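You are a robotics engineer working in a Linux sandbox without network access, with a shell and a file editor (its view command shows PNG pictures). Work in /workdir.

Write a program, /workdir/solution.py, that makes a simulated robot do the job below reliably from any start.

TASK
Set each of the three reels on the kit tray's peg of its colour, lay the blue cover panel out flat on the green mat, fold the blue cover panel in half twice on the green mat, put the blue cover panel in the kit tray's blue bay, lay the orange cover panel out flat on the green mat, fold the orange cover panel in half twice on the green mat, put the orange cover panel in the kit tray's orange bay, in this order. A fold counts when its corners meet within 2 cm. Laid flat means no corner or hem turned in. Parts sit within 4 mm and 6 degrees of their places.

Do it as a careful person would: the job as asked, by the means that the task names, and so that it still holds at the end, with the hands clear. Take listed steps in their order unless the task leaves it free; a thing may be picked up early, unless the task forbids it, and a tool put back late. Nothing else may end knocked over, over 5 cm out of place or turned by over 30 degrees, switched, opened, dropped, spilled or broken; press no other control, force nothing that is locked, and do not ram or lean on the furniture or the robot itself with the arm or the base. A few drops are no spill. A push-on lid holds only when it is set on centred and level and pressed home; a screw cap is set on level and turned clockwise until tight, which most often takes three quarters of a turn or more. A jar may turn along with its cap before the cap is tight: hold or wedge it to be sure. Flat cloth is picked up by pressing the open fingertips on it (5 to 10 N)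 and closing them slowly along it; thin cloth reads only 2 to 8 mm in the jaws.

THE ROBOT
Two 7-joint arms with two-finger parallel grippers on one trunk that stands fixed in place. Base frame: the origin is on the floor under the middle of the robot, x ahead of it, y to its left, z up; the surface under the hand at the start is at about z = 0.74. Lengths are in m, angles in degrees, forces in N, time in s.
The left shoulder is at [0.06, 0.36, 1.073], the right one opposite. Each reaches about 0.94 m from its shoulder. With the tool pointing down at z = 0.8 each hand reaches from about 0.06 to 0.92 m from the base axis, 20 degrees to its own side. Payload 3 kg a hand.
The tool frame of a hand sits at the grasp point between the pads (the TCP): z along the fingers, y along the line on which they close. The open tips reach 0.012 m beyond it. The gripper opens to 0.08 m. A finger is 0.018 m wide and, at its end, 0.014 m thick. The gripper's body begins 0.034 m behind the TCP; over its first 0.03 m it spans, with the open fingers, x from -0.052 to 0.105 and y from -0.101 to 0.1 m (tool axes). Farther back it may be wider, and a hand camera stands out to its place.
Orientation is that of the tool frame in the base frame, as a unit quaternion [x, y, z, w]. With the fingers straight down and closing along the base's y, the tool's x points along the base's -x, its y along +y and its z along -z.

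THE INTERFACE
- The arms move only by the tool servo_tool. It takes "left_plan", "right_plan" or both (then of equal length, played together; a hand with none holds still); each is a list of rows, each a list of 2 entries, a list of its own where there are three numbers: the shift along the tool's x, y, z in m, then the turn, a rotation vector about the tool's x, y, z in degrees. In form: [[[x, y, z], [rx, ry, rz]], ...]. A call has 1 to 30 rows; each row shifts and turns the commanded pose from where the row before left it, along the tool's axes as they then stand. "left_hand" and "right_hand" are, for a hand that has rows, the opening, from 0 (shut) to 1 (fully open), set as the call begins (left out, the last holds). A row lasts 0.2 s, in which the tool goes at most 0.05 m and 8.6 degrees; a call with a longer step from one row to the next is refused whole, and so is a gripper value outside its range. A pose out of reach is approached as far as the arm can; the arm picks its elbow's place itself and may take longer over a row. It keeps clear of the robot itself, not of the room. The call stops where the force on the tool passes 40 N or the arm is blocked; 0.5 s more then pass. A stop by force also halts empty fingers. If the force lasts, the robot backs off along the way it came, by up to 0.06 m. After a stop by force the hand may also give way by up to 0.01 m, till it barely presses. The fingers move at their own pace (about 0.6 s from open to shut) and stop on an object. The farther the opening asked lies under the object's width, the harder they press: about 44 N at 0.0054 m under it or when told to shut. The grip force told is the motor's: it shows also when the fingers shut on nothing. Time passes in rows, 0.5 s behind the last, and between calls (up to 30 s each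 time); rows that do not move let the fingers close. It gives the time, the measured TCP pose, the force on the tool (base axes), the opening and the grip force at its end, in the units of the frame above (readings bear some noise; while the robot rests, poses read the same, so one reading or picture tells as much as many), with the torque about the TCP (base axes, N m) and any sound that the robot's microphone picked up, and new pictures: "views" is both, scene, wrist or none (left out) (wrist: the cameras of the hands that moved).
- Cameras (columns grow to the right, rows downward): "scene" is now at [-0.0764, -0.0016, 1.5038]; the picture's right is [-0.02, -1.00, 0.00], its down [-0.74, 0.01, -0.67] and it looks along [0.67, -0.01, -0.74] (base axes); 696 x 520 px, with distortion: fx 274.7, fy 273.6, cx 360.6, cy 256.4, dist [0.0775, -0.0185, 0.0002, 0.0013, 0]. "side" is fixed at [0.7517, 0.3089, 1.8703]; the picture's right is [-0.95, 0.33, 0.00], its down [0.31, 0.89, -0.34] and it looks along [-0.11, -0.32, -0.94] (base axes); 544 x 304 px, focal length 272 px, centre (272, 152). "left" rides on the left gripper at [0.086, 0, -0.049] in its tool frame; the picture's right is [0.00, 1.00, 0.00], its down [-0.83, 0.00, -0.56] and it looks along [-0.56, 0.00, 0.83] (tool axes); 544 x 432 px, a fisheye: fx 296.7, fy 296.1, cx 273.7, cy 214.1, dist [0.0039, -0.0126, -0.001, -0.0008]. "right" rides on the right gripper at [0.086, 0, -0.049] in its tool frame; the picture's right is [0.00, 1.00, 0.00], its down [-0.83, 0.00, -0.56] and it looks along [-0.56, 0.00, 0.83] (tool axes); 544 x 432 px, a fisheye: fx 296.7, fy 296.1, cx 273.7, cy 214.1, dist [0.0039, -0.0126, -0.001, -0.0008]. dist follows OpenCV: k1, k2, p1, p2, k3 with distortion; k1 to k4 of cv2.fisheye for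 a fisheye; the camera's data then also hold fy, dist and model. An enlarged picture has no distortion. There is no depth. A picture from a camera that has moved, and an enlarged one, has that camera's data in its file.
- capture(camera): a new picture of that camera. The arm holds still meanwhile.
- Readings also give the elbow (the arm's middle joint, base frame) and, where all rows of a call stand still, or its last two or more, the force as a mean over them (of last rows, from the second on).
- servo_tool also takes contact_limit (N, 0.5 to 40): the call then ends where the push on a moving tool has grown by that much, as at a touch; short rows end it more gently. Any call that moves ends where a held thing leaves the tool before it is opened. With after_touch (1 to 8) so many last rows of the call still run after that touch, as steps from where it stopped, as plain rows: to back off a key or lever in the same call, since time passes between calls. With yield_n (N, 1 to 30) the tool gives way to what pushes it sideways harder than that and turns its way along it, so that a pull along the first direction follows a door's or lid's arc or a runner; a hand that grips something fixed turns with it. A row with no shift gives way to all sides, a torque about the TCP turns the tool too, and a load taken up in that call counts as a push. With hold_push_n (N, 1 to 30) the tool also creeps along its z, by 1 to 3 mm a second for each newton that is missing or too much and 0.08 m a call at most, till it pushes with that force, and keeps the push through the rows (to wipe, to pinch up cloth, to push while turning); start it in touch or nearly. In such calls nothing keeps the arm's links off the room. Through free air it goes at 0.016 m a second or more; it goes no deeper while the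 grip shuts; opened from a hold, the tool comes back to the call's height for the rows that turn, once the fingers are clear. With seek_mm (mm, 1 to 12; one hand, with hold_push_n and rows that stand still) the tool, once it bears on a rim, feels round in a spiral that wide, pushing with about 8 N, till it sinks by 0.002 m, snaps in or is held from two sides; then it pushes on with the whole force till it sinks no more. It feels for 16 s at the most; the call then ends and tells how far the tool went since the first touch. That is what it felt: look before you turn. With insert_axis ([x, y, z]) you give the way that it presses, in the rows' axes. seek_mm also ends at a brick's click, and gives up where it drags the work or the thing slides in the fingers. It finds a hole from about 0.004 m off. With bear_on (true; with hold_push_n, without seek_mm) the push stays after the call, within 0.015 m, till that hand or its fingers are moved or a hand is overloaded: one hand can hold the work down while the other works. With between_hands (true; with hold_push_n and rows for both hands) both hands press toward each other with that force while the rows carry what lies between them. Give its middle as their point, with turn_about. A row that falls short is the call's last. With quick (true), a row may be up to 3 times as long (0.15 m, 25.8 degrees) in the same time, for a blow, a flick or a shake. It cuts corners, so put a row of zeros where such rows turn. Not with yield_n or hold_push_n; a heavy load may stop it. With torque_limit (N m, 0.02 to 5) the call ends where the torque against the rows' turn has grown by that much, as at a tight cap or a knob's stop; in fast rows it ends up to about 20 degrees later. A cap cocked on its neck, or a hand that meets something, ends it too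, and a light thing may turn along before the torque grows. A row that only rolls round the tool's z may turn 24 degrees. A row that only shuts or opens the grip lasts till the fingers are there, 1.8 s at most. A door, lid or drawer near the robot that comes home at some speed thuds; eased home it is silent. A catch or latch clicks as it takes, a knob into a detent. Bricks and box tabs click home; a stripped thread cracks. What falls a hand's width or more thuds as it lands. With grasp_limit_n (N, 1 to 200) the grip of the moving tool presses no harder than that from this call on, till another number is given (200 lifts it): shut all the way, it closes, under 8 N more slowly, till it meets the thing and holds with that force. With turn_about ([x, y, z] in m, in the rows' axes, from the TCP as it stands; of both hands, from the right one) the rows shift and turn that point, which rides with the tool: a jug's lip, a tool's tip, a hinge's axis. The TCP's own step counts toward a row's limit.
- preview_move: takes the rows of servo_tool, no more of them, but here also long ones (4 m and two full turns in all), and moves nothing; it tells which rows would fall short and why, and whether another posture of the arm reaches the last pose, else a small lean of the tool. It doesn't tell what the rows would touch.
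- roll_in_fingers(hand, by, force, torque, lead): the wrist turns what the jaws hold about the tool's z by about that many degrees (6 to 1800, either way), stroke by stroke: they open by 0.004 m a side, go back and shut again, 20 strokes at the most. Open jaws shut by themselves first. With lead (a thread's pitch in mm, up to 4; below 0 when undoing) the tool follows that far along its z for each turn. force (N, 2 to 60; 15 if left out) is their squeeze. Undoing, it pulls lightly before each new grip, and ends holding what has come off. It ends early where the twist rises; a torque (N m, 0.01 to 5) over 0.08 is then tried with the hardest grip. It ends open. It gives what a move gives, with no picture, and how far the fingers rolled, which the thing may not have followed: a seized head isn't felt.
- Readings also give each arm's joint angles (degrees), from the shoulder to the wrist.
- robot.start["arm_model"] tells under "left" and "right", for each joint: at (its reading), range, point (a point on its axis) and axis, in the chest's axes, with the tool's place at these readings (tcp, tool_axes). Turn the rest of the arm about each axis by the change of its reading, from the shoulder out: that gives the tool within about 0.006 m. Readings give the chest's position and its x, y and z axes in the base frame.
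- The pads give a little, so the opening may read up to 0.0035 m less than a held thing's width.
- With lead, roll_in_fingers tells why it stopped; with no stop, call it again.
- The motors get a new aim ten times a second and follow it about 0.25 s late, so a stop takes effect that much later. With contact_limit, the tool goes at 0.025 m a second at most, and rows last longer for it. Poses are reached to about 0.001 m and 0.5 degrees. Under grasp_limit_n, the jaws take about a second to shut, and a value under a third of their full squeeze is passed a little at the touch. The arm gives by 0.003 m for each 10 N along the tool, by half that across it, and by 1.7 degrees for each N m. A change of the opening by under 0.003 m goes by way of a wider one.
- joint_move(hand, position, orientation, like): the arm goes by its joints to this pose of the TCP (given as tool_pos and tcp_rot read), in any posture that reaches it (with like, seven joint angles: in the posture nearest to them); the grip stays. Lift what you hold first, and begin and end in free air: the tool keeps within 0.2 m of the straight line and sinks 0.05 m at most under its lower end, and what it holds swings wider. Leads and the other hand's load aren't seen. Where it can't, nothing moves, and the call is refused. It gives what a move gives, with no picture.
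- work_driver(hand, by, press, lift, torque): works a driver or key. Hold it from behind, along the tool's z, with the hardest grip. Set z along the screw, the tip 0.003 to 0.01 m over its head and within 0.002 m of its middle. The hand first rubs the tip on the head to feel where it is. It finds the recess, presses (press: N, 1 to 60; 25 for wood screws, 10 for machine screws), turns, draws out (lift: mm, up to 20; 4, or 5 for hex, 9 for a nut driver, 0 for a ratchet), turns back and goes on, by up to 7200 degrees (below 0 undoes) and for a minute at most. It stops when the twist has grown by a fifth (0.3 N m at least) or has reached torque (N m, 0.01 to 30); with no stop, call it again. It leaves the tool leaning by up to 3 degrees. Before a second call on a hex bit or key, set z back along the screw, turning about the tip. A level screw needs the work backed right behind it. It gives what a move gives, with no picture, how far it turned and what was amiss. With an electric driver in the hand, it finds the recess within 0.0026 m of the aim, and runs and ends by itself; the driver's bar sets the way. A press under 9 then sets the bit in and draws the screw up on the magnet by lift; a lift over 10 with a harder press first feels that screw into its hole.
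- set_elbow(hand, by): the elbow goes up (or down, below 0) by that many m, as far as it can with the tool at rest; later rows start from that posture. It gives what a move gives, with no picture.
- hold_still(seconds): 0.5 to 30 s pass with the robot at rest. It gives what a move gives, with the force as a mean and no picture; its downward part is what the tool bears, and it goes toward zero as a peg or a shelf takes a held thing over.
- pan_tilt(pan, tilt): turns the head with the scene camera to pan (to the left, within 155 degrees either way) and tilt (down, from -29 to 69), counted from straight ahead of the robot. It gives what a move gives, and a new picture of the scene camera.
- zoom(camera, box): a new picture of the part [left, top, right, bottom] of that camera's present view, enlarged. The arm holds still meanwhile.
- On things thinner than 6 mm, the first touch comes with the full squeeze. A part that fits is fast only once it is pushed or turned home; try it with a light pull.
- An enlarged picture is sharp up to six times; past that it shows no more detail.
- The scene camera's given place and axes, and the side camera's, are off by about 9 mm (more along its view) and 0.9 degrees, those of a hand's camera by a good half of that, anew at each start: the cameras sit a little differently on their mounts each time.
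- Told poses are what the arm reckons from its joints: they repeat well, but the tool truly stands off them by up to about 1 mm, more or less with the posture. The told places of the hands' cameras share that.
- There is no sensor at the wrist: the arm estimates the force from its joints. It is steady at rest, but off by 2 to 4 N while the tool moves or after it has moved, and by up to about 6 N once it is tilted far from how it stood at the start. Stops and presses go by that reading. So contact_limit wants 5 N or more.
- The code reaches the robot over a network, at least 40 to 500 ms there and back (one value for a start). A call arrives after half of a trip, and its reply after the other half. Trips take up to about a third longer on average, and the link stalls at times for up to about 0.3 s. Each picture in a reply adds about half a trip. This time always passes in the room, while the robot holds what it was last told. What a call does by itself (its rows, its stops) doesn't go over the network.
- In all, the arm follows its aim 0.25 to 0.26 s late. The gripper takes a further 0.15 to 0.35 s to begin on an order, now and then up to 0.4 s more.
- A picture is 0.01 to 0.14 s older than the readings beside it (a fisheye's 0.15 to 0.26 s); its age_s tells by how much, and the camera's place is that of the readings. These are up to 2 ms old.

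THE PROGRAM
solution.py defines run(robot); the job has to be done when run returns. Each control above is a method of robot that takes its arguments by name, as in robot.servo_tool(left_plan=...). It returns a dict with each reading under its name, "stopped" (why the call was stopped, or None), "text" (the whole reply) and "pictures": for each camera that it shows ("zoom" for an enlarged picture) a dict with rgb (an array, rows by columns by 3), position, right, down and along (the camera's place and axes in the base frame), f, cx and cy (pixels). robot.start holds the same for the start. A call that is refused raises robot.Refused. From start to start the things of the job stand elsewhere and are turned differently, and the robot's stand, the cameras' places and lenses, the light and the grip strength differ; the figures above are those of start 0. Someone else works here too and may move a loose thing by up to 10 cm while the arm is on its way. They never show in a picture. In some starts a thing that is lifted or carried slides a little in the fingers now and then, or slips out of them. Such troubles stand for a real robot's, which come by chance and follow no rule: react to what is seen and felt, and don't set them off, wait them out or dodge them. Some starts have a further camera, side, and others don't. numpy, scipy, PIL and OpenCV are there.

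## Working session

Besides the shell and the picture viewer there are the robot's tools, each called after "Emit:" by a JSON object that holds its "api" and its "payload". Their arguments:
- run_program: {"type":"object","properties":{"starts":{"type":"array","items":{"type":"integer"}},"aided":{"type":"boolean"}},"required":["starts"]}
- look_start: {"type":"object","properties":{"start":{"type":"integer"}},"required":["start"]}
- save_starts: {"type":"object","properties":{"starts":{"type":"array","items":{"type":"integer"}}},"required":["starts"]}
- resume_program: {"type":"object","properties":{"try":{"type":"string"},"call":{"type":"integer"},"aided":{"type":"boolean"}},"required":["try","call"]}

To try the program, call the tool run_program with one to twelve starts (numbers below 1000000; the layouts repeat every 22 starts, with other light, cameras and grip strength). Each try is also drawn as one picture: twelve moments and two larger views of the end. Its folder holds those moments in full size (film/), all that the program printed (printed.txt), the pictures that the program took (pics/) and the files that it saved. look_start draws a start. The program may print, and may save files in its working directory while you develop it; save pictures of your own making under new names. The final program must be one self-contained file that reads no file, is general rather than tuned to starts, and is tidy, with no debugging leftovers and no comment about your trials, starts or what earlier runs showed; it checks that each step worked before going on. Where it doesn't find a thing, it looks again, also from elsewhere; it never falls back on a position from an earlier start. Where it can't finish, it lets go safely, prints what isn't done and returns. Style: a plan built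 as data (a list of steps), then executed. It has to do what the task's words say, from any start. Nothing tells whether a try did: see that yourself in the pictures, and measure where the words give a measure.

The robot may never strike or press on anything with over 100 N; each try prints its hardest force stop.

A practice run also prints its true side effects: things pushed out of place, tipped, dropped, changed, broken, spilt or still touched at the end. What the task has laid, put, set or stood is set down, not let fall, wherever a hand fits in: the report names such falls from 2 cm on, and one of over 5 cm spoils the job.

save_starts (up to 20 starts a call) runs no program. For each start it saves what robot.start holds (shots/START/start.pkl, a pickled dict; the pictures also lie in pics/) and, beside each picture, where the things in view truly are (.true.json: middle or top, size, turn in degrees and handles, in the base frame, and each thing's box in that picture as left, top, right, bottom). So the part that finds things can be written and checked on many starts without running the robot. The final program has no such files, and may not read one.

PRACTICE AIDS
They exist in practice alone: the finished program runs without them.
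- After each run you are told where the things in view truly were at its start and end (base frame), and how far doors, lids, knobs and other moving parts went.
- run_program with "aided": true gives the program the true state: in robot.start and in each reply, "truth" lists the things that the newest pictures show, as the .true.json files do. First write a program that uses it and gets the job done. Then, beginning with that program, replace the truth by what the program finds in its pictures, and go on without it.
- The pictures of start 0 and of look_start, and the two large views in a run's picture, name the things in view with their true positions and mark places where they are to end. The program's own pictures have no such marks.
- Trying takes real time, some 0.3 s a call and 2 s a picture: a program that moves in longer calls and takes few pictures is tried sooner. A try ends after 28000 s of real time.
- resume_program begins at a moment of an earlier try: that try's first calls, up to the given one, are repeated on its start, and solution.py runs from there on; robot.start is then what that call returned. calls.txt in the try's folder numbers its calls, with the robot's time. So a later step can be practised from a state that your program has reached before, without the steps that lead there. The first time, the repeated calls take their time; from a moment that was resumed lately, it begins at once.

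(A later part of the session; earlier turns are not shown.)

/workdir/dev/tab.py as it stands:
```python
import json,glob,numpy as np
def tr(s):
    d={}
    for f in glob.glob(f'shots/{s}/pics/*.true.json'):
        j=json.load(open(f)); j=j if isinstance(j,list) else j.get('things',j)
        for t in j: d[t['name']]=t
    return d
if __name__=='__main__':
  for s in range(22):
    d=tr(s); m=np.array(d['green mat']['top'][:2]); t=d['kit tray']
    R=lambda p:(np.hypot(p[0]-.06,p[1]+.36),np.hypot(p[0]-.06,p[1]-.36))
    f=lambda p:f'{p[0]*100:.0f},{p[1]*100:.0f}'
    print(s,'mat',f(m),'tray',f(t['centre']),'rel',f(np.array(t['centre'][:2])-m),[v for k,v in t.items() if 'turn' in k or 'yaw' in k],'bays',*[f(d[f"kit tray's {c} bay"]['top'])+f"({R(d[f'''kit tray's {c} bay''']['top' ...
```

```bash
cd /workdir && cat src/f_tray.py src/g_cloth.py src/z_plan.py dev/hook.py dev/quick.py dev/build.sh
```

```text
def bay_grip(tray, colour):
    """Where the hand ends that lays a folded panel into its bay by the last crease, and the way out of the bay."""
    side = np.sign(BAY_AT[colour])
    return tray.place((0, side * 0.14)), tray.yaw + 90 * side


def tray_suits(bench, tray, margin):
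    """Whether the tray, standing so, leaves the mat to the panels and the hand room at both bays."""
    walls = tray.walls()
    if (np.abs(walls - bench.mat) - PANEL / 2).max(1).min() < margin:
        return False
    for colour in BAY_AT:
        xy, out = bay_grip(tray, colour)
        hand_side = (xy + turned(0.105 * SQUARE, out))[:, 1].min()
        if not 0.3 < reach('right', xy) < REACH + 0.01 - margin / 2 or hand_side < bench.table[0, 1] - 0.01 + margin / 2:
            return False
    return True


def shift_tray(bench, goal):
    """Takes the tray by the wall that leads, lifts that side a little and draws the tray to the goal."""
    arms, start = bench.arms, bench.tray
    turn = wrap(goal.yaw - start.yaw)
    stages = [Tray(start.middle + s * (goal.middle - start.middle), start.yaw + s * turn) for s in np.linspace(0, 1, 7)]
    holds = [((0, side * (TRAY_HALF[1] - 0.0015)), 90 * side) for side in (1, -1)]
    holds += [((side * (TRAY_HALF[0] - 0.0015), y), 90 - 90 * side) for side in (1, -1) for y in (-0.115, 0.115)]
    z = STRIP_Z - 0.003
    way = lambda spot, yaw: [pose(tray.place(spot), z, tray.yaw + yaw) for tray in stages]

    def cost(spot, out, yaw):
        poses = way(spot, yaw)
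        tall = [bench.obstacles(tray=tray) for tray in stages]
        cramped = any(reach('right', q) > REACH or reach('right', q) < 0.3 or twist('right', q) > 145
                      or clearance(q, things[things[:, 2] > 0.78]) < 0.008 for q, things in zip(poses, tall))
        lead = unit(poses[-1][:2] - poses[0][:2] + 1e-6) @ unit(poses[3][:2] - stages[3].middle)
        return 10 * cramped - lead + twist('right', poses[3]) / 1000

    spot, out, yaw = min(((spot, out, out + half) for spot, out in holds for half in (90, -90)), key=lambda hold: cost(*hold))
    arms.alone('right', raised(way(spot, yaw)[0], 0.16), jaws=0.026)
    if bench.track_tray(bench.eyes.camera('right')):
        stages[0] = bench.tray
    poses = way(spot, yaw)
    outside = 0.004 * towards(start.yaw + out)
    arms.go('right', raised(poses[0], 0.025, outside))
    if arms.feel('right', raised(poses[0], 0, outside)):
        raise Trouble("the hand met something at the tray's wall")
    arms.go('right', poses[0], rest=2, jaws=0, grasp_limit_n=200)
    if not 0.0008 < arms.width('right') < 0.007:
        raise Trouble("the jaws missed the tray's wall")
    stopped = arms.glide({'right': [raised(q, 0.007) for q in poses]}, step=0.015, turn=4)
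    arms.glide({'right': [pose(arms.at('right'), z, arms.at('right')[3])]}, step=0.005)
    bench.let_go(['right'], jaws=0.016)
    bench.tray = start if stopped else goal
    bench.overview()


def clear_mat(bench):
    """If the tray is in the way, moves it by as little as will do."""
    bench.overview()
    for _ in range(3):
        if tray_suits(bench, bench.tray, 0.012):
            return
        bench.tray_home = bench.tray_home or bench.tray
        moves = itertools.product(np.arange(-0.1, 0.21, 0.02), np.arange(-0.3, 0.05, 0.01), range(-96, 97, 8))
        goals = sorted((Tray(bench.tray.middle + (x, y), bench.tray.yaw + turn) for x, y, turn in moves), key=bench.tray.apart)
        on_table = lambda tray: np.all((tray.corners() > bench.table[0] + 0.015) & (tray.corners() < bench.table[1]))
        goal = next((tray for tray in goals if on_table(tray) and tray_suits(bench, tray, 0.035)), None)
        if goal:
            shift_tray(bench, goal)
    if not tray_suits(bench, bench.tray, 0.0):
        raise Trouble('the tray is still in the way')


def return_tray(bench):
    if bench.tray_home:
        bench.overview()
        for _ in range(3):
            if bench.tray.apart(bench.tray_home) > 0.025:
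                shift_tray(bench, bench.tray_home)
        if bench.tray.apart(bench.tray_home) > 0.045:
            raise Trouble('the tray is not back in its place')


def see_panel(bench, colour, whole_table=True, hint=0.0):
    """The panel's outline by the head camera: anywhere left of the tray, or more exactly on the mat."""
    low, high = (bench.mat - (0.25, 0.24), bench.table[1]) if whole_table else (bench.mat - 0.22, bench.mat + 0.22)
    sheet = find_sheet(bench.eyes.head(low, high), colour, low, high, hint)
    if sheet is None:
        raise Trouble(f'the {colour} panel is not to be seen')
    return sheet


def see_from_above(bench, colour, xy, hint):
    """The outline of a folded panel, free of the error that its thickness causes in a slanting view."""
    yaw = wrap(hint + 90, easy_yaw('right', xy), 180)
    xy = SHOULDER['right'] + unit(xy - SHOULDER['right']) * min(reach('right', xy), 0.7)
    sheet = find_sheet(bench.eyes.above('right', xy, 0.28, yaw), colour, xy - 0.24, xy + 0.24, hint, MAT_Z + 0.003)
    if sheet is None:
        raise Trouble(f'the {colour} panel is not to be seen')
    return sheet


def sink(arms, depths, rows):
    arms.play({hand: np.linspace(arms.at(hand), raised(arms.at(hand), -depth), rows + 1) for hand, depth in depths.items()}, rest=2)


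def press(arms, touches, jaws, force):
    """Sets the open fingertips down in the poses where they just touch, and loads them with that force."""
    arms.move({hand: [raised(q, 0.05), raised(q, 0.02)] for hand, q in touches.items()}, jaws=jaws)
    if 'left' in touches and reach('left', touches['left']) < 0.57 and arms.state['left_elbow'][2] > 1.28:
        arms.call('set_elbow', hand='left', by=1.25 - arms.state['left_elbow'][2])  # so that the fingers slide without chatter
    arms.move({hand: [raised(q, 0.007), raised(q, 0.002)] for hand, q in touches.items()})
    sink(arms, {hand: arms.at(hand)[2] - q[2] + force * GIVE for hand, q in touches.items()}, 5)
    for _ in range(2):
        if any(abs(arms.push(hand) - force) > 2.8 for hand in touches):
            sink(arms, {hand: np.clip((force - arms.push(hand)) * GIVE, -0.001, 0.002) for hand in touches}, 2)


def slide(bench, sheet, goal, turn, beyond=0.0):
    """Presses two fingertips on a flat panel, as far ahead as can be, and draws it along. Tells whether there was a way."""
    arms, shift, things = bench.arms, goal - sheet.middle, bench.obstacles()
    ahead = heading(shift)
    follow = lambda xy: np.array([sheet.middle + s * shift + turned(xy - sheet.middle, s * turn) for s in np.linspace(0, 1, 9)])
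    options = []
    for x, y, yaw in itertools.product(np.arange(-0.15, 0.151, 0.01), np.arange(-0.15, 0.151, 0.01), (0, 90)):
        spot = sheet.middle + turned((x, y), sheet.yaw)
        off = turned(spot - sheet.middle, -ahead) - (min(0.17, 2 * length(shift)), 0)
        options.append((length(off * (1, 2)) + 0.03 * abs(towards(sheet.yaw + yaw + 90) @ towards(ahead)), spot, sheet.yaw + yaw))
    best = (np.inf, None, None)
    for cost, spot, yaw in sorted(options, key=lambda option: option[0]):
        if cost > best[0]:
            break
        tips = [spot + side * 0.047 * towards(yaw + 90) for side in (1, -1)]
        tracks = np.concatenate([follow(tip) for tip in tips])
        level = bench.on_mat(tracks)
        if (level.min() < 0.011 and level.max() > -0.011 or tracks[:, 0].min() < max(beyond, bench.table[0, 0] + 0.02)
                or min(map(sheet.inside, tips)) < 0.015):
            continue
        for hand, half in itertools.product(HANDS, (0, 180)):
            way = [pose(xy, bench.floor(tips[0]) + TIP + LAYER, yaw + half + turn * i / 8) for i, xy in enumerate(follow(spot))]
            reaches = [reach(hand, q) for q in way]
            outward = level.min() > 0 and reaches[-1] > reaches[0]
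            extra = max(0, 0.56 - min(reaches)) * (3 if outward else 0.3) + twist(hand, way[4]) / 1e4
            if (cost + extra < best[0] and max(reaches) < REACH and max(twist(hand, q) for q in way) < 140
                    and min(clearance(q, things) for q in way) > 0.008):
                best = cost + extra, hand, way
    _, hand, way = best
    if hand is None:
        return False
    arms.alone(hand, pose(way[0], 0.86, way[0][3]), jaws=0.08)
    press(arms, {hand: way[0]}, 0.08, 6)
    arms.glide({hand: [pose(way[-1], arms.at(hand)[2], way[-1][3])]}, step=0.012, turn=3, hold_push_n=7)
    arms.park([hand])
    return True


def bring(bench, sheet, goal, beyond=0.0):
    """Slides the panel to that place, square to the mat, or as much of the way as the hands can."""
    turn = wrap(-sheet.yaw + 90 * (sheet.size[0] > sheet.size[1]), 0, 180)
    if not any(slide(bench, sheet, sheet.middle + share * (goal - sheet.middle), share * turn, beyond) for share in (1, 0.7, 0.4)):
        raise Trouble('there is no way to slide the panel')


def lay_flat(bench, colour):
    """Draws the panel from its place on the table onto the mat, till it lies there open and square."""
    arms, mat = bench.arms, bench.mat
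    arms.park()
    for _ in range(3 * (colour == 'blue')):
        other = see_panel(bench, 'orange')
        if (other.rim - mat)[:, 0].min() > 0.115 and bench.on_mat(other.rim).max() < 0.01:
            break
        bring(bench, other, mat + (0.28, 0.385), beyond=mat[0] + 0.10)
    for _ in range(8):
        sheet = see_panel(bench, colour)
        x, y = sheet.middle - mat
        if bench.on_mat(sheet.rim).min() > 0.004 and abs(sheet.yaw) < 4:
            sheet = see_panel(bench, colour, whole_table=False)
            if not sheet.is_flat():
                raise Trouble(f'the {colour} panel does not lie open')
            return sheet
        if abs(x) < 0.05 and y < 0.335:
            bring(bench, sheet, mat)
        elif x > 0.05:
            bring(bench, sheet, mat + (0, y))
        else:
            bring(bench, sheet, mat + (-0.015, min(y, 0.315)))
    raise Trouble(f'the {colour} panel does not come onto the mat')


def pinch(bench, touches, jaws=0.055, force=8):
    """Gathers a pleat of one layer between the fingertips."""
    arms = bench.arms
    press(arms, touches, jaws, force)
    bench.picked.update(touches)
    arms.wait(touches, 1, jaws=0, grasp_limit_n=1.5 * force)
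    arms.wait(touches, 2, jaws=0, grasp_limit_n=200)
    if not all(0.0008 < arms.width(hand) < 0.016 for hand in touches):
        raise Trouble('the fingers did not get hold of the cloth')


def scoop(bench, edge, inward, yaw, depth, roll):
    """Pins all layers that far within an edge with one finger while the other slides under them from outside."""
    arms, jaws = bench.arms, depth + 0.009
    side = np.sign(towards(yaw + 90) @ towards(inward))
    z = MAT_Z + TIP + (jaws / 2 + 0.007) * math.sin(math.radians(roll))
    at = lambda gap: pose(edge + (depth - gap / 2) * towards(inward), z, yaw, 0, -side * roll)
    arms.alone('right', pose(at(jaws), 0.86, yaw), jaws=jaws)
    press(arms, {'right': at(jaws)}, jaws, 8)
    bench.picked['right'] = at(0)
    gaps = np.linspace(jaws, 0, round(jaws / 0.009) + 1)
    for before, gap in zip(gaps[:-1], gaps[1:]):
        if arms.play({'right': [at(before), at(gap)]}, rest=1, jaws=gap, grasp_limit_n=200) and gap > 0:
            sink(arms, {'right': 0.002}, 3)
    arms.wait(['right'], 2, jaws=0)
    if not 0.0008 < arms.width('right') < 0.012:
        raise Trouble('the fingers did not get hold of the cloth')


def fold_once(bench, sheet):
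    """Lifts the panel by both ends of its middle line and lays it down doubled, the crease to the right."""
    arms = bench.arms
    near, far = (sheet.edge(sheet.middle + shift * towards(sheet.yaw + 90), sheet.yaw + way) - INSET * towards(sheet.yaw + way)
                 for way, shift in zip((180, 0), AIM))
    middle, half, line = (near + far) / 2, length(far - near) / 2, heading(far - near)
    far_hand = 'right' if reach('right', bench.mat + (half, 0.14)) < REACH + 0.01 else 'left'

    def hands(xy, z, yaw=0.0, spread=0.0):
        ends = {hand: yaw + 180 * (hand != far_hand) for hand in HANDS}
        return {hand: pose(xy + (half + spread) * towards(way), z, way + 180, -8) for hand, way in ends.items()}

    def both(*stages, **options):
        arms.move({hand: [stage[hand] for stage in stages] for hand in HANDS}, **options)

    aside = 90 if far_hand == 'right' else -90
    arms.travel(hands(middle, 0.98, -aside * 0.55, 0.10), jaws=0.055)
    both(hands(middle, 0.87, line - aside * 0.2, 0.02))
    pinch(bench, hands(middle, MAT_Z + TIP + LAYER + 0.0011, line))
    end = bench.mat + (0.003, -0.06)
    both(hands(middle, 0.80, line), *(hands(end + (0, y), z) for y, z in
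                                      ((0.07, 0.915), (0.21, 0.92), (0.17, 0.885), (0.04, 0.78), (0, 0.765))), step=0.025)
    bench.let_go(HANDS, jaws=0.06)
    both(hands(end, 0.98, -aside * 0.55, 0.10))
    arms.park()


def fold_again(bench, colour, sheet):
    """Hangs the doubled panel by its near edge, lays the lower half down and brings that edge back onto its end."""
    arms = bench.arms
    edge = sheet.edge(sheet.corners[3] + turned((0.05, -ALONG), sheet.yaw), sheet.yaw + 180)
    hold = turned(edge - sheet.corners[3], -sheet.yaw) + (DEPTH, 0)
    scoop(bench, edge, sheet.yaw, sheet.yaw + 90, DEPTH, 1.7)
    at = lambda start, x, z: pose(start + x * towards(SLANT), MAT_Z + 0.012 + z, SLANT + 90)
    start = bench.mat + (0, 0.03) - 0.06 * towards(SLANT)
    arms.go('right', raised(arms.at('right'), 0.06, 0.01 * towards(sheet.yaw)),
            *(at(start, x, z) for x, z in ((-0.03, 0.2), (-0.06, 0.26), (-0.02, 0.215), (0.07, 0.17), (0.19, 0.075))), step=0.025)
    lower = see_panel(bench, colour, whole_table=False, hint=SLANT)
    goal = lower.corners[3] + turned(hold + BIAS, SLANT)
    arms.go('right', *(at(goal, x, z) for x, z in ((0.092, 0.10), (0.047, 0.07), (0.012, 0.025), (0, 0.012))), step=0.025)
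    arms.go('right', at(goal, -0.028, 0.012), step=0.01, jaws=0.06)
    bench.picked.clear()
    arms.lift(['right'], 0.86)
    return goal + 0.02 * towards(SLANT)


def fold_twice(bench, colour):
    sheet = lay_flat(bench, colour)
    fold_once(bench, sheet)
    sheet = see_from_above(bench, colour, bench.mat + (0, 0.02), 0)
    if not 0.45 < sheet.area / PANEL.prod() < 0.6:
        raise Trouble('the first fold is poor')
    middle = fold_again(bench, colour, sheet)
    bench.packet = see_from_above(bench, colour, middle, SLANT)


def stow(bench, colour):
    """Takes the folded panel by its last crease and trails it into its bay, from the pegs outward."""
    arms, packet, depth = bench.arms, bench.packet, 0.04
    bench.overview()
    end, out = bay_grip(bench.tray, colour)
    edge = packet.edge(packet.middle, packet.yaw)
    quarter = min((90, -90), key=lambda q: max(twist('right', pose(edge, 0, packet.yaw + q)), twist('right', pose(end, 0, out + q))))
    scoop(bench, edge, packet.yaw + 180, packet.yaw + quarter, depth, 2.4)
    hanging, held = 0.137 - depth, arms.at('right')
    at = lambda back, up: pose(end - back * hanging * towards(out), BAY_Z + bench.rise(bench.tray) + 0.02 + up * hanging, out + quarter)
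    high = 0.84 + hanging
    arms.go('right', pose(held[:2] - 0.02 * towards(packet.yaw), 0.80, held[3]), pose(held[:2] - 0.07 * towards(packet.yaw), high, held[3]),
            pose(at(0.95, 0), high, out + quarter), step=0.025)
    arms.go('right', at(0.95, 1.26), at(0.65, 0.69), at(0.12, 0.17), at(0, 0), step=0.02)
    arms.go('right', raised(at(0, 0), 0, 0.018 * towards(out)), step=0.01, jaws=0.045)
    bench.picked.clear()
    arms.lift(['right'], 0.86)
    bench.packet = see_from_above(bench, colour, bench.tray.place((0, BAY_AT[colour])), out)


def make_plan():
    """The job as a list of steps: what is to be done, by which function, with which arguments."""
    plan = [('find the mat', Bench.find_mat, ())]
    plan += [(f'set reel {number} of {len(REELS)} on its peg', set_reel, ()) for number in range(1, len(REELS) + 1)]
    plan += [('make room on the mat', clear_mat, ())]
    for colour in ('blue', 'orange'):
        plan += [(f'lay the {colour} panel out flat on the mat', lay_flat, (colour,)),
                 (f'fold the {colour} panel in half twice', fold_twice, (colour,)),
                 (f'put the {colour} panel in its bay', stow, (colour,))]
    return plan + [('put the tray back', return_tray, ())]


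def carry_out(bench, name, action, arguments, attempts=4):
    for _ in range(attempts):
        try:
            action(bench, *arguments)
            return True
        except Trouble as trouble:
            print(f'{name}: {trouble}')
            bench.recover()
    return False


def run(robot):
    bench = Bench(robot)
    plan = make_plan()
    for number, step in enumerate(plan):
        if not carry_out(bench, *step):
            print('Not done:', '; '.join(name for name, _, _ in plan[number:]))
            break
    else:
        print('The job is done.')
    carry_out(bench, 'clear the hands', lambda b: b.arms.park(), (), 2)


# ---------------- dev hook ----------------
import pickle as _pk, sys as _sys, time as _time
TR={}; LOG=[]; DEV=dict(n=0,t0=_time.time(),bench=None,f=open('trace.txt','w'))
def trace(*a): print(f"[{DEV['n']} t{DEV['bench'].arms.state['time_s']:.0f} w{_time.time()-DEV['t0']:.0f}]",*a,file=DEV['f'],flush=True)
def mm(v): return ','.join(f'{x*1000:.0f}' for x in np.ravel(v))
_call=Arms.call
def _call2(self,control,**k):
    r=_call(self,control,**k); DEV['n']+=1
    for t in r.get('truth') or []: TR[t['name']]=t
    who=[f.f_code.co_name for f,_ in __import__('traceback').walk_stack(_sys._getframe())]
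    who=[w for w in who if w not in('wrapped','call','play','glide','move','go','wait','_call2','camera','head','above','<lambda>','<genexpr>')][:3]
    if r.get('stopped') and 'feel' not in who: trace('STOP',who[0],r['stopped'][11:80],hands())
    elif 'short' in r.get('text','') : trace('SHORT',who[0],r['text'][max(0,r['text'].index('short')-80):][:200].replace(chr(10),' '))
    if 'hold_push_n' in k and 'slide' in who: trace('slid',hands())
    if control in('capture','zoom'):
        p=dict(list(r['pictures'].values())[0]); f=f"my_{DEV['n']:03d}_{who[0]}.png"; cv2.imwrite(f,p.pop('rgb')[...,::-1]); b=DEV['bench']
        LOG.append(dict(n=DEV['n'],tag=who,file=f,cam=k['camera'],pic=p,truth=r.get('truth'),errors=b.eyes.errors,mat=b.mat,state={k:v for k,v in self.state.items() if k.endswith(('_pos','_rot','_width'))}))
        _pk.dump(LOG,open('log.pkl','wb'))
    return r
Arms.call=_call2
_init=Bench.__init__
def _init2(self,robot): _init(self,robot); DEV['bench']=self
Bench.__init__=_init2
def own(colour):
    t=TR.get(colour+' cover panel'); return (np.array(t['own_corners']),t) if t else (None,None)
def state(colour,yaw=0):
    C,t=own(colour)
    if C is None: return ''
    b=DEV['bench']; D=np.linalg.norm(C[:,None]-C[None],axis=2); top=f"top{t['top_z']*1000-742:.0f}"
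    if D.max()<0.09:
        m=C.mean(0); return f"Q MAX {D.max()*1000:.0f} "+' '.join(mm([*turned(c[:2]-m[:2],-yaw),c[2]-0.742]) for c in C)+' '+top
    if D[0,1]<0.07 and D[2,3]<0.07:
        if colour=='orange': C=C[[2,3,0,1]]
        u=heading(C[2]-C[1]); return f"H near {mm(turned((C[0]-C[1])[:2],-u))} far {mm(turned((C[3]-C[2])[:2],-u))} ang {u:.1f} {top}"
    return f"F open {t['lies_open']} "+' '.join(mm(c-[*b.mat,0.742]) for c in C)+f" {top}"
def after(name,fn,owner=None):
    old=getattr(owner,name) if owner else globals()[name]
    def wrapped(*a,**k):
        try: r=old(*a,**k)
        except Trouble as e: trace(name,'TROUBLE',e,hands()); raise
        fn(r,*a,**k); return r
    setattr(owner,name,wrapped) if owner else globals().__setitem__(name,wrapped)
def sh(s): b=DEV['bench']; return f"@{mm(s.middle-b.mat)} yaw {s.yaw:.1f} size {mm(s.size)} area {s.area/PANEL.prod():.3f}"
def hands(): a=DEV['bench'].arms; return ' '.join(f"{h[0]}:{mm(a.at(h)[:3]-[*DEV['bench'].mat,.742])} y{a.at(h)[3]:.0f} r{reach(h,a.at(h)):.2f} F{a.push(h):.0f} w{a.width(h)*1000:.1f}" for h in HANDS if a.at(h)[2]<0.9)
after('see_panel',lambda r,b,c,*a,**k: trace('see',c,sh(r),'diag',mm(np.linalg.norm(r.corners[:2]-r.corners[2:],axis=1)),'|',state(c)))
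def _above(r,b,c,xy,hint):
    trace('above',c,sh(r),'|',state(c,hint)); s=state(c,hint)
    if s: print(c[0],s)
after('see_from_above',_above)
after('press',lambda r,*a,**k: trace('press',hands()))
after('pinch',lambda r,*a,**k: trace('pinch',hands()))
after('scoop',lambda r,*a,**k: trace('scoop',hands()))
after('slide',lambda r,b,s,g,t,*a,**k: trace('slide',r,'to',mm(g-b.mat),f'{t:.0f}'))
after('take_reel',lambda r,b,h,c,g: trace('take',c,hands()))
after('mount_reel',lambda r,b,c: trace('mounted',c))
after('shift_tray',lambda r,b,g: trace('tray',mm(b.tray.middle-b.mat),f'{b.tray.yaw:.0f} goal',mm(g.middle-b.mat),f'{g.yaw:.0f}',TR.get('kit tray')))
after('carry_out',lambda r,b,name,*a: trace('==',name,r))
carry_out_=carry_out
def carry_out(bench,name,action,arguments,attempts=2): return carry_out_(bench,name,action,arguments,attempts if 'reel' in name else 1)
#!/bin/bash
# build.sh [extra dev files...]   (none: the final program)
cd /workdir; cat src/[a-z]_*.py "$@" > solution.py; python3 -m py_compile solution.py && python3 -m pyflakes solution.py 2>/dev/null | head; wc -l solution.py
```

```bash
cd /workdir && ls | head -30; ls runs 2>/dev/null | tail -5; grep -n "def variant" -A8 dev/lib1.py; sed -n 225,280p dev/lib1.py; cat dev/e13.py; nproc; python3 -c "import mujoco" 2>&1 | tail -1
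```

```text
__pycache__
dev
pics
runs
shots
solution.py
src
start0
046_start18
046_start2
046_start20
046_start3
046_start6
79:def variant(robot): return VAR.get(robot.start['left_tool_pos'][0],0)
80-def path(b,ways,tail=0,**kw):
81-    rows={}
82-    for h,w in ways.items():
83-        rows[h]=[]
84-        for a,c in zip(w[:-1],w[1:]):
85-            R=rot(a); rows[h].append([R.inv().apply(c[:3]-a[:3]).tolist(), np.degrees((R.inv()*rot(c)).as_rotvec()).tolist()])
86-        rows[h]+=[[[0,0,0],[0,0,0]]]*tail
87-    return b.upd(b.r.servo_tool(**{h+'_plan':r for h,r in rows.items()},**kw))
    log=[note()]
    xs=np.linspace(w,ease,int(round((w-ease)/stage))+1)
    for x0,x in zip(xs[:-1],xs[1:]):
        r=path(b,{h:[q(x0),q(x)]},tail=1,**hands(H,x)); log.append(note())
        if r['stopped'] and x>0: sink(b,{h:0.002},n=3)
    if ease: path(b,{h:[q(ease),up(q(ease),0.003)]},tail=1); path(b,{h:[q(ease),q(0)]},tail=1,**hands(H,0))
    b.still(H,2,grasp_limit_n=200,**hands(H,0))
    print('SCOOP',*log,f'w={b.w(h)*1000:.1f} [{b.n}]',flush=True)
def stack(b,name,tag,K=None):
    t=T(b,name); C=np.array(t['own_corners']); D=np.linalg.norm(C[:,None]-C[None],axis=2); m=C.mean(0)
    print(f"{tag}[{b.n}] @{m[0]*1000:.0f},{m[1]*1000:.0f}",' '.join(f'{c[0]:.0f},{c[1]:.0f},{c[2]:.0f}' for c in (C-[m[0],m[1],0.742])*1000),f"top {t['top_z']*1000-742:.0f} MAX {D.max()*1000:.0f}",flush=True)
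def pinch(b,poses,w=0.055,f=8):
    H=list(poses); seat(b,poses,w,f=f); log=[fmt(b,H)]
    b.still(H,1,grasp_limit_n=1.5*f,**hands(H,0)); log.append(fmt(b,H))
    b.still(H,2,grasp_limit_n=200,**hands(H,0)); log.append(fmt(b,H))
    print('PINCH',*log,f'[{b.n}]',flush=True)
def pair(c,d,a,z,PT=8):
    """left hand at angle a from centre c, right opposite, cameras outward"""
    e=R2(a)[:,0]; return dict(left=P(c+d*e,z,a-180,-PT),right=P(c-d*e,z,a,-PT))
def both(b,ways,**kw): return b.move(left=[w['left'] for w in ways],right=[w['right'] for w in ways],**kw)
def fold1(b,mat,an=0.002,af=0.002,PT=8,name=BLUE,over=0.028):
    C=corners(b,name); C=C[np.argsort(C[:,0])]; N=C[:2].mean(0); F=C[2:].mean(0); e=unit(F-N); n=np.array([-e[1],e[0]])
    R=F-0.006*e+af*n; L=N+0.024*e+an*n; d=np.linalg.norm(L-R)/2; z=0.7553+lean(PT); c=(L+R)/2; a=ang(L-R)%360
    both(b,[pair(c,d+0.02,a-20,0.87)])
    pinch(b,pair(c,d,a,z))
    end=mat+[-0.015,0.195+over-0.156]
    both(b,[pair(c,d,a,0.80),pair(c,d,a,0.94)]+[pair(c+(end+[0,0.1]-c)*k/6,d,a*(1-k/6),0.945) for k in range(1,7)],step=0.03)
    both(b,[pair(end+[0,y],d,0,z) for y,z in [(0.21,0.92),(0.17,0.885),(0.04,0.78),(0,0.765)]],step=0.025)
    letgo(b,BOTH)
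    both(b,[pair(end,d,0,0.88),pair(end+[0.03,0.05],0.25,90,0.98)])
def fold2(b,mat,name=BLUE,table=False,f=8,w=0.055,PT=8,q=0.150):
    C=corners(b,name); C=C[np.argsort(C[:,0])]; A=C[:2].mean(0); B=C[2:].mean(0); M=(A+B)/2; u=unit(B-A); n=np.array([-u[1],u[0]]); a=ang(n)
    d=(q-0.018)/2; c=M-n*(0.018+d); zt=0.7540+lean(PT)
    both(b,[pair(c,d+0.04,a,0.87)])
    G=pair(c,d,a,zt)
    if table:
        pinch(b,dict(left=G['left']),w,f); c=c+n*0.145; G=pair(c,d,a,zt)
        b.move(left=[up(b.q('left'),0.004),up(G['left'],0.002)],step=0.015); b.cap('left'); b.truth(name,'dragged')
        b.move(right=[up(G['right'],0.08)]); pinch(b,dict(right=G['right']),w,f)
    else:
        G['right'][2]+=0.002; pinch(b,G,w,f)
    b.zoom('left',[130,150,414,432]); b.zoom('right',[130,150,414,432]); b.truth(name,'pinched')
    end=mat+[0.07,0.03]
    both(b,[pair(c,d,a,0.80),pair(c,d,a,0.90),pair(end-[0.1,0],d,90,0.91)],step=0.025); b.cap('scene'); stack(b,name,'hang')
    both(b,[pair(end-[x,0],d,90,z) for x,z in [(0.18,0.89),(0.145,0.86),(0.035,0.778),(0,0.766)]],step=0.025)
    b.cap('left'); stack(b,name,'held')
    letgo(b,BOTH); both(b,[pair(end,d,90,0.88),pair(end,0.3,90,0.98)])
def carry(b,mat,name=BLUE,depth=0.04,**kw):
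    h='right'; K=corners(b,name).mean(0); b.cap('scene'); bay=T(b,"kit tray's blue bay"); c=np.array(bay['top'][:2]); out=unit(c-np.array(T(b,'kit tray')['centre'][:2]))
    n=np.array([-1.,0]); E=K+[0.135,-0.083]; yaw=90; L=0.137; turn=ang(out); m=R2(turn)@n
    b.move(right=[P(E,0.86,yaw)])
    scoop(b,h,E,n,yaw,depth=depth,roll=2.4,**kw); b.zoom(h,[130,150,414,432]); stack(b,name,'scooped')
    g=b.q(h)[:2]; y2=yaw+turn; F=L-depth; e=c-m*(L/2-depth+0.002)
    b.move(right=[P(g+n*0.02,0.80,yaw),P(g+n*0.07,0.83+F,yaw),P(e+m*(F+0.005),0.83+F,y2)],step=0.025)
    b.move(right=[P(e+m*F*s,0.764+F*z,y2) for s,z in ((1.05,1.26),(0.65,0.69),(0.12,0.17),(0,0))],step=0.02)
    b.rel([h],-m*0.012,step=0.01,**hands([h],0.035)); b.rel([h],[0,0,0.07]); b.cap(h); stack(b,name,'in bay')
def run(robot):
    V=variant(robot); print('variant',V)
    b = Bot(robot); mat=np.array(T(b,'green mat')['top'][:2]); BOX=box_of(robot.start['pictures']['scene'],mat+[0,0.05],0.22)
    O=np.array(T(b,'orange cover panel')['centre'][:2]); C=corners(b)
    b.move(right=[P([0.45,-0.2],0.95,90)])
    drag(b,'left',O+[0.04,0.10],-45,[0.125,0.08])
    a=ang(C[2]-C[1])
    drag(b,'left',(C[2]+C[3])/2-[0.03,0],a,[0.085,0],-a,speed=0.06)
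    b.move(left=[P([0.5,0.35],0.95,-90)])
    b.cap('left'); C=corners(b); a=ang(C[2]-C[1]); p=(C[1]+C[2])/2+[0,0.02]
    drag(b,'right',p,90+a,mat+[0,-0.15]-p,-a,z=0.7553,force=7,speed=0.06)
    park(b,mat); b.cap('scene')
    fold1(b,mat,[0.002,-0.001][V%2],[0.002,0.005,0.0035][V%3])
    snap(b,'fold1',BOX,BLUE)
    fold2(b,mat,table=V>=6,f=[8,8,16][V//2%3],w=[0.055,0.045,0.055][V//2%3])
    b.zoom('scene',BOX); stack(b,BLUE,'fold2')
    carry(b,mat,ease=[0,0.02][V%2])
2
```

```bash
cd /workdir && grep -n "^VAR" -A3 dev/lib1.py | cut -c1-600; cat dev/e16.py; grep -hE "scoop|pinch|above" runs/046_start18/trace.txt runs/046_start2/trace.txt runs/046_start6/trace.txt | cut -c1-220; python3 dev/tab.py | head -30; cat runs/046_start18/printed.txt | head -20
```

```text
78:VAR = {0.6659: 0, 0.6409: 1, 0.5927: 2, 0.5776: 3, 0.5211: 4, 0.5643: 5, 0.5245: 6, 0.6151: 7}
79-def variant(robot): return VAR.get(robot.start['left_tool_pos'][0],0)
80-def path(b,ways,tail=0,**kw):
81-    rows={}
--
214:VAR.update({0.6556: 8, 0.5004: 9, 0.5286: 10, 0.554: 11})
215-BLUE='blue cover panel'
216-def elbows(b,H,to=1.25):
217-    for h in H:
def fold1(b,mat,an=0.002,af=0.003,PT=8,name=BLUE,cy=0.07):
    C=corners(b,name); C=C[np.argsort(C[:,0])]; N=C[:2].mean(0); F=C[2:].mean(0); e=unit(F-N); n=np.array([-e[1],e[0]])
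    R=F-0.006*e+af*n; L=N+0.024*e+an*n; d=np.linalg.norm(L-R)/2; z=0.7553+lean(PT); c=(L+R)/2; a=ang(L-R)%360
    both(b,[pair(c,d+0.02,a-20,0.87)])
    pinch(b,pair(c,d,a,z))
    end=mat+[0.008,cy-0.07]
    both(b,[pair(c,d,a,0.80)]+[pair(end+[0,y],d,180,z) for y,z in [(0.07,0.915),(0.21,0.92),(0.17,0.885),(0.04,0.78),(0,0.765)]],step=0.025)
    letgo(b,BOTH)
    both(b,[pair(end,d,180,0.88),pair(end+[0.03,0.06],0.30,90,0.98)])
def offs(b,tag,name=BLUE):
    t=T(b,name); C=np.array(t['own_corners'])[:,:2]; u=unit(C[2]-C[1]); n=np.array([-u[1],u[0]]); F=np.array([u,n])
    a=F@(C[0]-C[1]); c=F@(C[3]-C[2])
    print(f"{tag}[{b.n}] near {a[0]*1000:.0f},{a[1]*1000:.0f} far {c[0]*1000:.0f},{c[1]*1000:.0f} ang {ang(u):.1f} top {t['top_z']*1000-742:.0f}",flush=True)
    return a,c,u,n,C
def classic(b,box,sg,off,depth=0.046,name=BLUE):
    h='right'; C=corners(b,name); u=unit(C[2]-C[1]); n=np.array([-u[1],u[0]]); yaw=ang(u)+90; m=u*sg
    A,B=(C[[0,1]],C[[2,3]]) if sg>0 else (C[[2,3]],C[[0,1]])
    E=A[np.argmin(A@m)]@m*m+(A.mean(0)@n-off)*n+u*0.006; Ln=(B.mean(0)-A.mean(0))@m; side=(B.mean(0)-A.mean(0))@n
    b.move(right=[P(E,0.86,yaw)]); scoop(b,h,E,m,yaw,depth=depth,ease=0)
    b.zoom(h,[130,150,414,432])
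    o=A.mean(0)-off*n+u*0.006*0; r=Ln/2-depth; c=o+m*Ln/2
    way=[P(c-m*r*np.cos(t)+n*side*t/np.pi,0.758+0.85*r*np.sin(t)+0.008*t/np.pi,yaw) for t in np.linspace(0.3,np.pi,9)]
    b.move(right=way,step=0.02); b.cap('left'); stack(b,name,'held')
    q=b.q(h); path(b,{h:[q+np.r_[m*0.007*i,-0.0015*min(i,3),0,0,0] for i in range(10)]},right_hand=0.6)
    b.rel([h],[0,0,0.06]); b.move(right=[P(c+[0,-0.25],0.95,90)]); b.zoom('scene',box); stack(b,name,'fold2')
    return m,n
def zig(b,mat,box,name=BLUE,depth=0.046,off=0.082):
    h='right'
    C=corners(b,name); C=C[np.argsort(C[:,0])]; A=C[:2].mean(0); B=C[2:].mean(0); u=unit(B-A); a=ang(u); n=np.array([-u[1],u[0]])
    E=A-n*off+u*0.003
    b.move(right=[P(E+[0,-0.03],0.86,a+90)])
    scoop(b,h,E,u,a+90,depth=depth,ease=0); b.zoom(h,[130,150,414,432])
    go=lambda way,o=mat+[-0.08,0.13]: b.move(right=[P(o+[x,-off],0.754+z,90) for x,z in way],step=0.025)
    go([(0.01,0.06),(-0.03,0.2),(-0.06,0.26),(-0.02,0.215),(0.07,0.17),(0.19,0.075)]); b.cap(h); b.truth(name,'flipped')
    C=np.array(T(b,name)['own_corners']); K=C[np.argsort(C[:,2])[:2],:2].mean(0)+[0,0.005]
    go([(0.14,0.10),(0.095,0.07),(0.06,0.025),(depth+0.002,0.012)],K)
    b.rel([h],[-0.028,0,0],step=0.01,**hands([h],0.06)); b.rel([h],[0,0,0.06]); b.move(right=[P(K+[0.1,-0.3],0.95,90)]); b.zoom('scene',box); stack(b,name,'fold2')
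    return -u,n
def jog(b,box,out,along,name=BLUE):
    h='right'; C=corners(b,name); s=C@out
    if s.max()-s.min()<0.007: return
    yaw=(ang(out)+180+45)%180-45; p=out*(s.max()+0.009+0.006)+along*((C@along).mean()-0.02); d=-out*(s.max()-s.min()+0.006-0.001)
    b.move(right=[P(p,0.82,yaw)],right_hand=0); seat(b,{h:P(p,0.7544,yaw)},0,f=5); q=b.q(h)
    path(b,{h:[q+np.r_[d*i/6,0,0,0,0] for i in range(7)]},tail=1); b.cap('left'); stack(b,name,'  pushing')
    b.move(right=[P(b.q(h)[:2]+out*0.01,0.758,yaw),P(b.q(h)[:2]+out*0.01,0.84,yaw)]); b.cap(h); stack(b,name,f'jog{out.round(0)}')
def run(robot):
    V=variant(robot); print('variant',V)
    b = Bot(robot); mat=np.array(T(b,'green mat')['top'][:2]); BOX=box_of(robot.start['pictures']['scene'],mat+[0,0.03],0.21)
    prefix(b,mat); b.cap('scene')
    fold1(b,mat,cy=0.05)
    b.zoom('scene',BOX); offs(b,'fold1')
    if V<9: m,n=classic(b,BOX,[1,-1][V%2],[0.082,0.062,0.072][V//3])
    else: m,n=zig(b,mat,BOX)
    jog(b,BOX,m,n); jog(b,BOX,n,m)
    b.move(right=[P(mat+[0.0,-0.25],0.95,90)]); b.zoom('scene',BOX)
[107 t153 w286] pinch l:-103,3,14 y1 r0.55 F10 w7.3 r:125,6,15 y181 r0.62 F9 w1.9
[114 t167 w328] above blue @3,-0 yaw 2.8 size 303,168 area 0.485 | H near -21,-4 far -20,7 ang -1.0 top23
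[119 t174 w342] STOP scoop row 2 (right hand): the force on the tool passed its limit at 40 N (t r:-116,-10,13 y93 r0.41 F3 w45.9
[125 t182 w366] STOP scoop row 2 (right hand): the force on the tool passed its limit at 40 N (t r:-95,-9,14 y93 r0.43 F2 w2.2
[126 t183 w369] scoop r:-94,-8,14 y93 r0.43 F3 w2.2
[133 t196 w429] above blue @-12,16 yaw 36.5 size 157,181 area 0.260 | Q MAX 34 -14,-6,1 5,3,2 -11,-1,0 19,4,0 top32
[146 t214 w494] scoop r:18,39,14 y127 r0.55 F8 w6.5
[152 t227 w568] above blue @188,-375 yaw 2.8 size 139,182 area 0.226 | Q MAX 73 -23,3,2 -22,-4,2 -5,9,2 49,-8,4 top35
[101 t145 w275] pinch TROUBLE the fingers did not get hold of the cloth l:-106,17,15 y-3 r0.39 F-0 w0.0 r:125,6,15 y177 r0.66 F1 w0.0
0 mat 59,2 tray 66,-39 rel 7,-40 [120.0] bays 76,-33(70) 56,-45(50) | reels 60,-6(62/68) 89,-8(87/94) 88,2(90/88) | B -7,32 O 21,32
1 mat 44,-14 tray 57,-37 rel 13,-23 [-100.0] bays 46,-35(40) 69,-39(63) | reels 48,1(56/55) 78,-12(76/86) 69,-15(66/81) | B -8,33 O 15,34
2 mat 44,6 tray 56,-32 rel 12,-39 [68.0] bays 66,-36(60) 45,-28(40) | reels 71,-1(73/75) 52,5(62/55) 52,-5(56/62) | B -8,34 O 17,32
3 mat 54,-4 tray 55,-21 rel 1,-18 [-4.0] bays 54,-32(48) 56,-9(56) | reels 82,-1(84/84) 72,7(79/72) 78,-12(76/87) | B -8,31 O 15,30
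4 mat 49,2 tray 61,-38 rel 12,-40 [113.0] bays 72,-34(66) 50,-43(45) | reels 54,-13(53/69) 85,6(89/84) 83,-4(84/87) | B -8,32 O 20,35
5 mat 54,-4 tray 59,-38 rel 5,-35 [96.0] bays 71,-37(65) 48,-40(42) | reels 84,-3(85/87) 81,-14(78/90) 57,-11(57/69) | B -7,35 O 20,35
6 mat 44,-4 tray 60,-41 rel 16,-38 [-95.0] bays 49,-40(43) 72,-42(66) | reels 63,-15(61/77) 66,-8(66/74) 73,2(77/75) | B -8,34 O 18,33
7 mat 44,-4 tray 49,-41 rel 5,-37 [106.0] bays 60,-38(54) 38,-44(33) | reels 51,-16(49/69) 55,-3(59/62) 66,-11(65/76) | B -8,34 O 18,31
8 mat 54,-4 tray 60,-37 rel 6,-33 [-91.0] bays 48,-37(42) 71,-37(65) | reels 76,-4(77/80) 80,-13(78/89) 60,-14(58/74) | B -6,33 O 20,26
9 mat 49,2 tray 65,-32 rel 16,-33 [-132.0] bays 56,-24(52) 73,-39(67) | reels 70,16(83/67) 53,2(60/58) 76,2(80/78) | B -7,36 O 20,35
10 mat 59,-8 tray 70,-37 rel 10,-29 [92.0] bays 81,-37(75) 58,-38(52) | reels 85,-8(84/90) 78,-1(80/81) 61,-15(59/75) | B -8,30 O 17,30
11 mat 49,2 tray 58,-39 rel 9,-41 [-100.0] bays 47,-37(41) 70,-41(64) | reels 44,-11(45/60) 74,-3(76/78) 58,-8(60/68) | B -7,35 O 18,32
12 mat 49,-8 tray 64,-47 rel 15,-38 [-97.0] bays 52,-46(47) 75,-48(70) | reels 75,-9(74/83) 60,-12(59/72) 49,-20(46/70) | B -6,35 O 17,37
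13 mat 49,2 tray 54,-36 rel 5,-37 [-80.0] bays 43,-38(37) 66,-34(60) | reels 71,7(78/71) 58,-10(58/70) 50,-6(53/60) | B -8,36 O 21,27
14 mat 49,2 tray 60,-39 rel 11,-41 [93.0] bays 72,-39(66) 49,-40(43) | reels 78,-7(77/83) 71,-9(71/79) 51,-11(51/65) | B -7,35 O 20,34
15 mat 49,2 tray 50,-18 rel 1,-20 [-173.0] bays 48,-7(51) 51,-30(46) | reels 80,3(83/81) 69,-18(66/83) 76,-15(73/87) | B -8,35 O 17,33
16 mat 49,2 tray 59,-36 rel 10,-37 [-98.0] bays 47,-34(41) 70,-37(64) | reels 76,-7(76/82) 62,-15(60/75) 56,2(63/61) | B -7,37 O 15,26
17 mat 49,2 tray 62,-35 rel 14,-36 [113.0] bays 73,-30(67) 52,-39(46) | reels 47,-8(50/60) 55,2(62/59) 59,-11(59/71) | B -8,34 O 15,34
18 mat 49,-8 tray 57,-46 rel 8,-38 [93.0] bays 69,-45(63) 46,-47(41) | reels 72,-24(67/89) 79,-8(78/85) 71,-6(71/77) | B -9,32 O 17,35
19 mat 54,-4 tray 62,-36 rel 8,-32 [16.0] bays 65,-47(60) 59,-24(54) | reels 78,-9(77/85) 85,-6(84/89) 59,-0(64/64) | B -7,34 O 16,38
20 mat 59,2 tray 70,-40 rel 11,-41 [117.0] bays 80,-34(74) 59,-45(54) | reels 84,-13(81/92) 88,10(94/86) 65,-1(68/70) | B -8,31 O 21,31
21 mat 49,2 tray 65,-37 rel 16,-39 [-97.0] bays 54,-36(48) 77,-39(71) | reels 48,-4(53/58) 44,-16(43/64) 75,-1(77/78) | B -8,34 O 20,26
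b H near -21,-4 far -20,7 ang -1.0 top23
b Q MAX 34 -14,-6,1 5,3,2 -11,-1,0 19,4,0 top32
b Q MAX 73 -23,3,2 -22,-4,2 -5,9,2 49,-8,4 top35
lay the orange panel out flat on the mat: the orange panel does not come onto the mat
Not done: lay the orange panel out flat on the mat; fold the orange panel in half twice; put the orange panel in its bay; put the tray back
```

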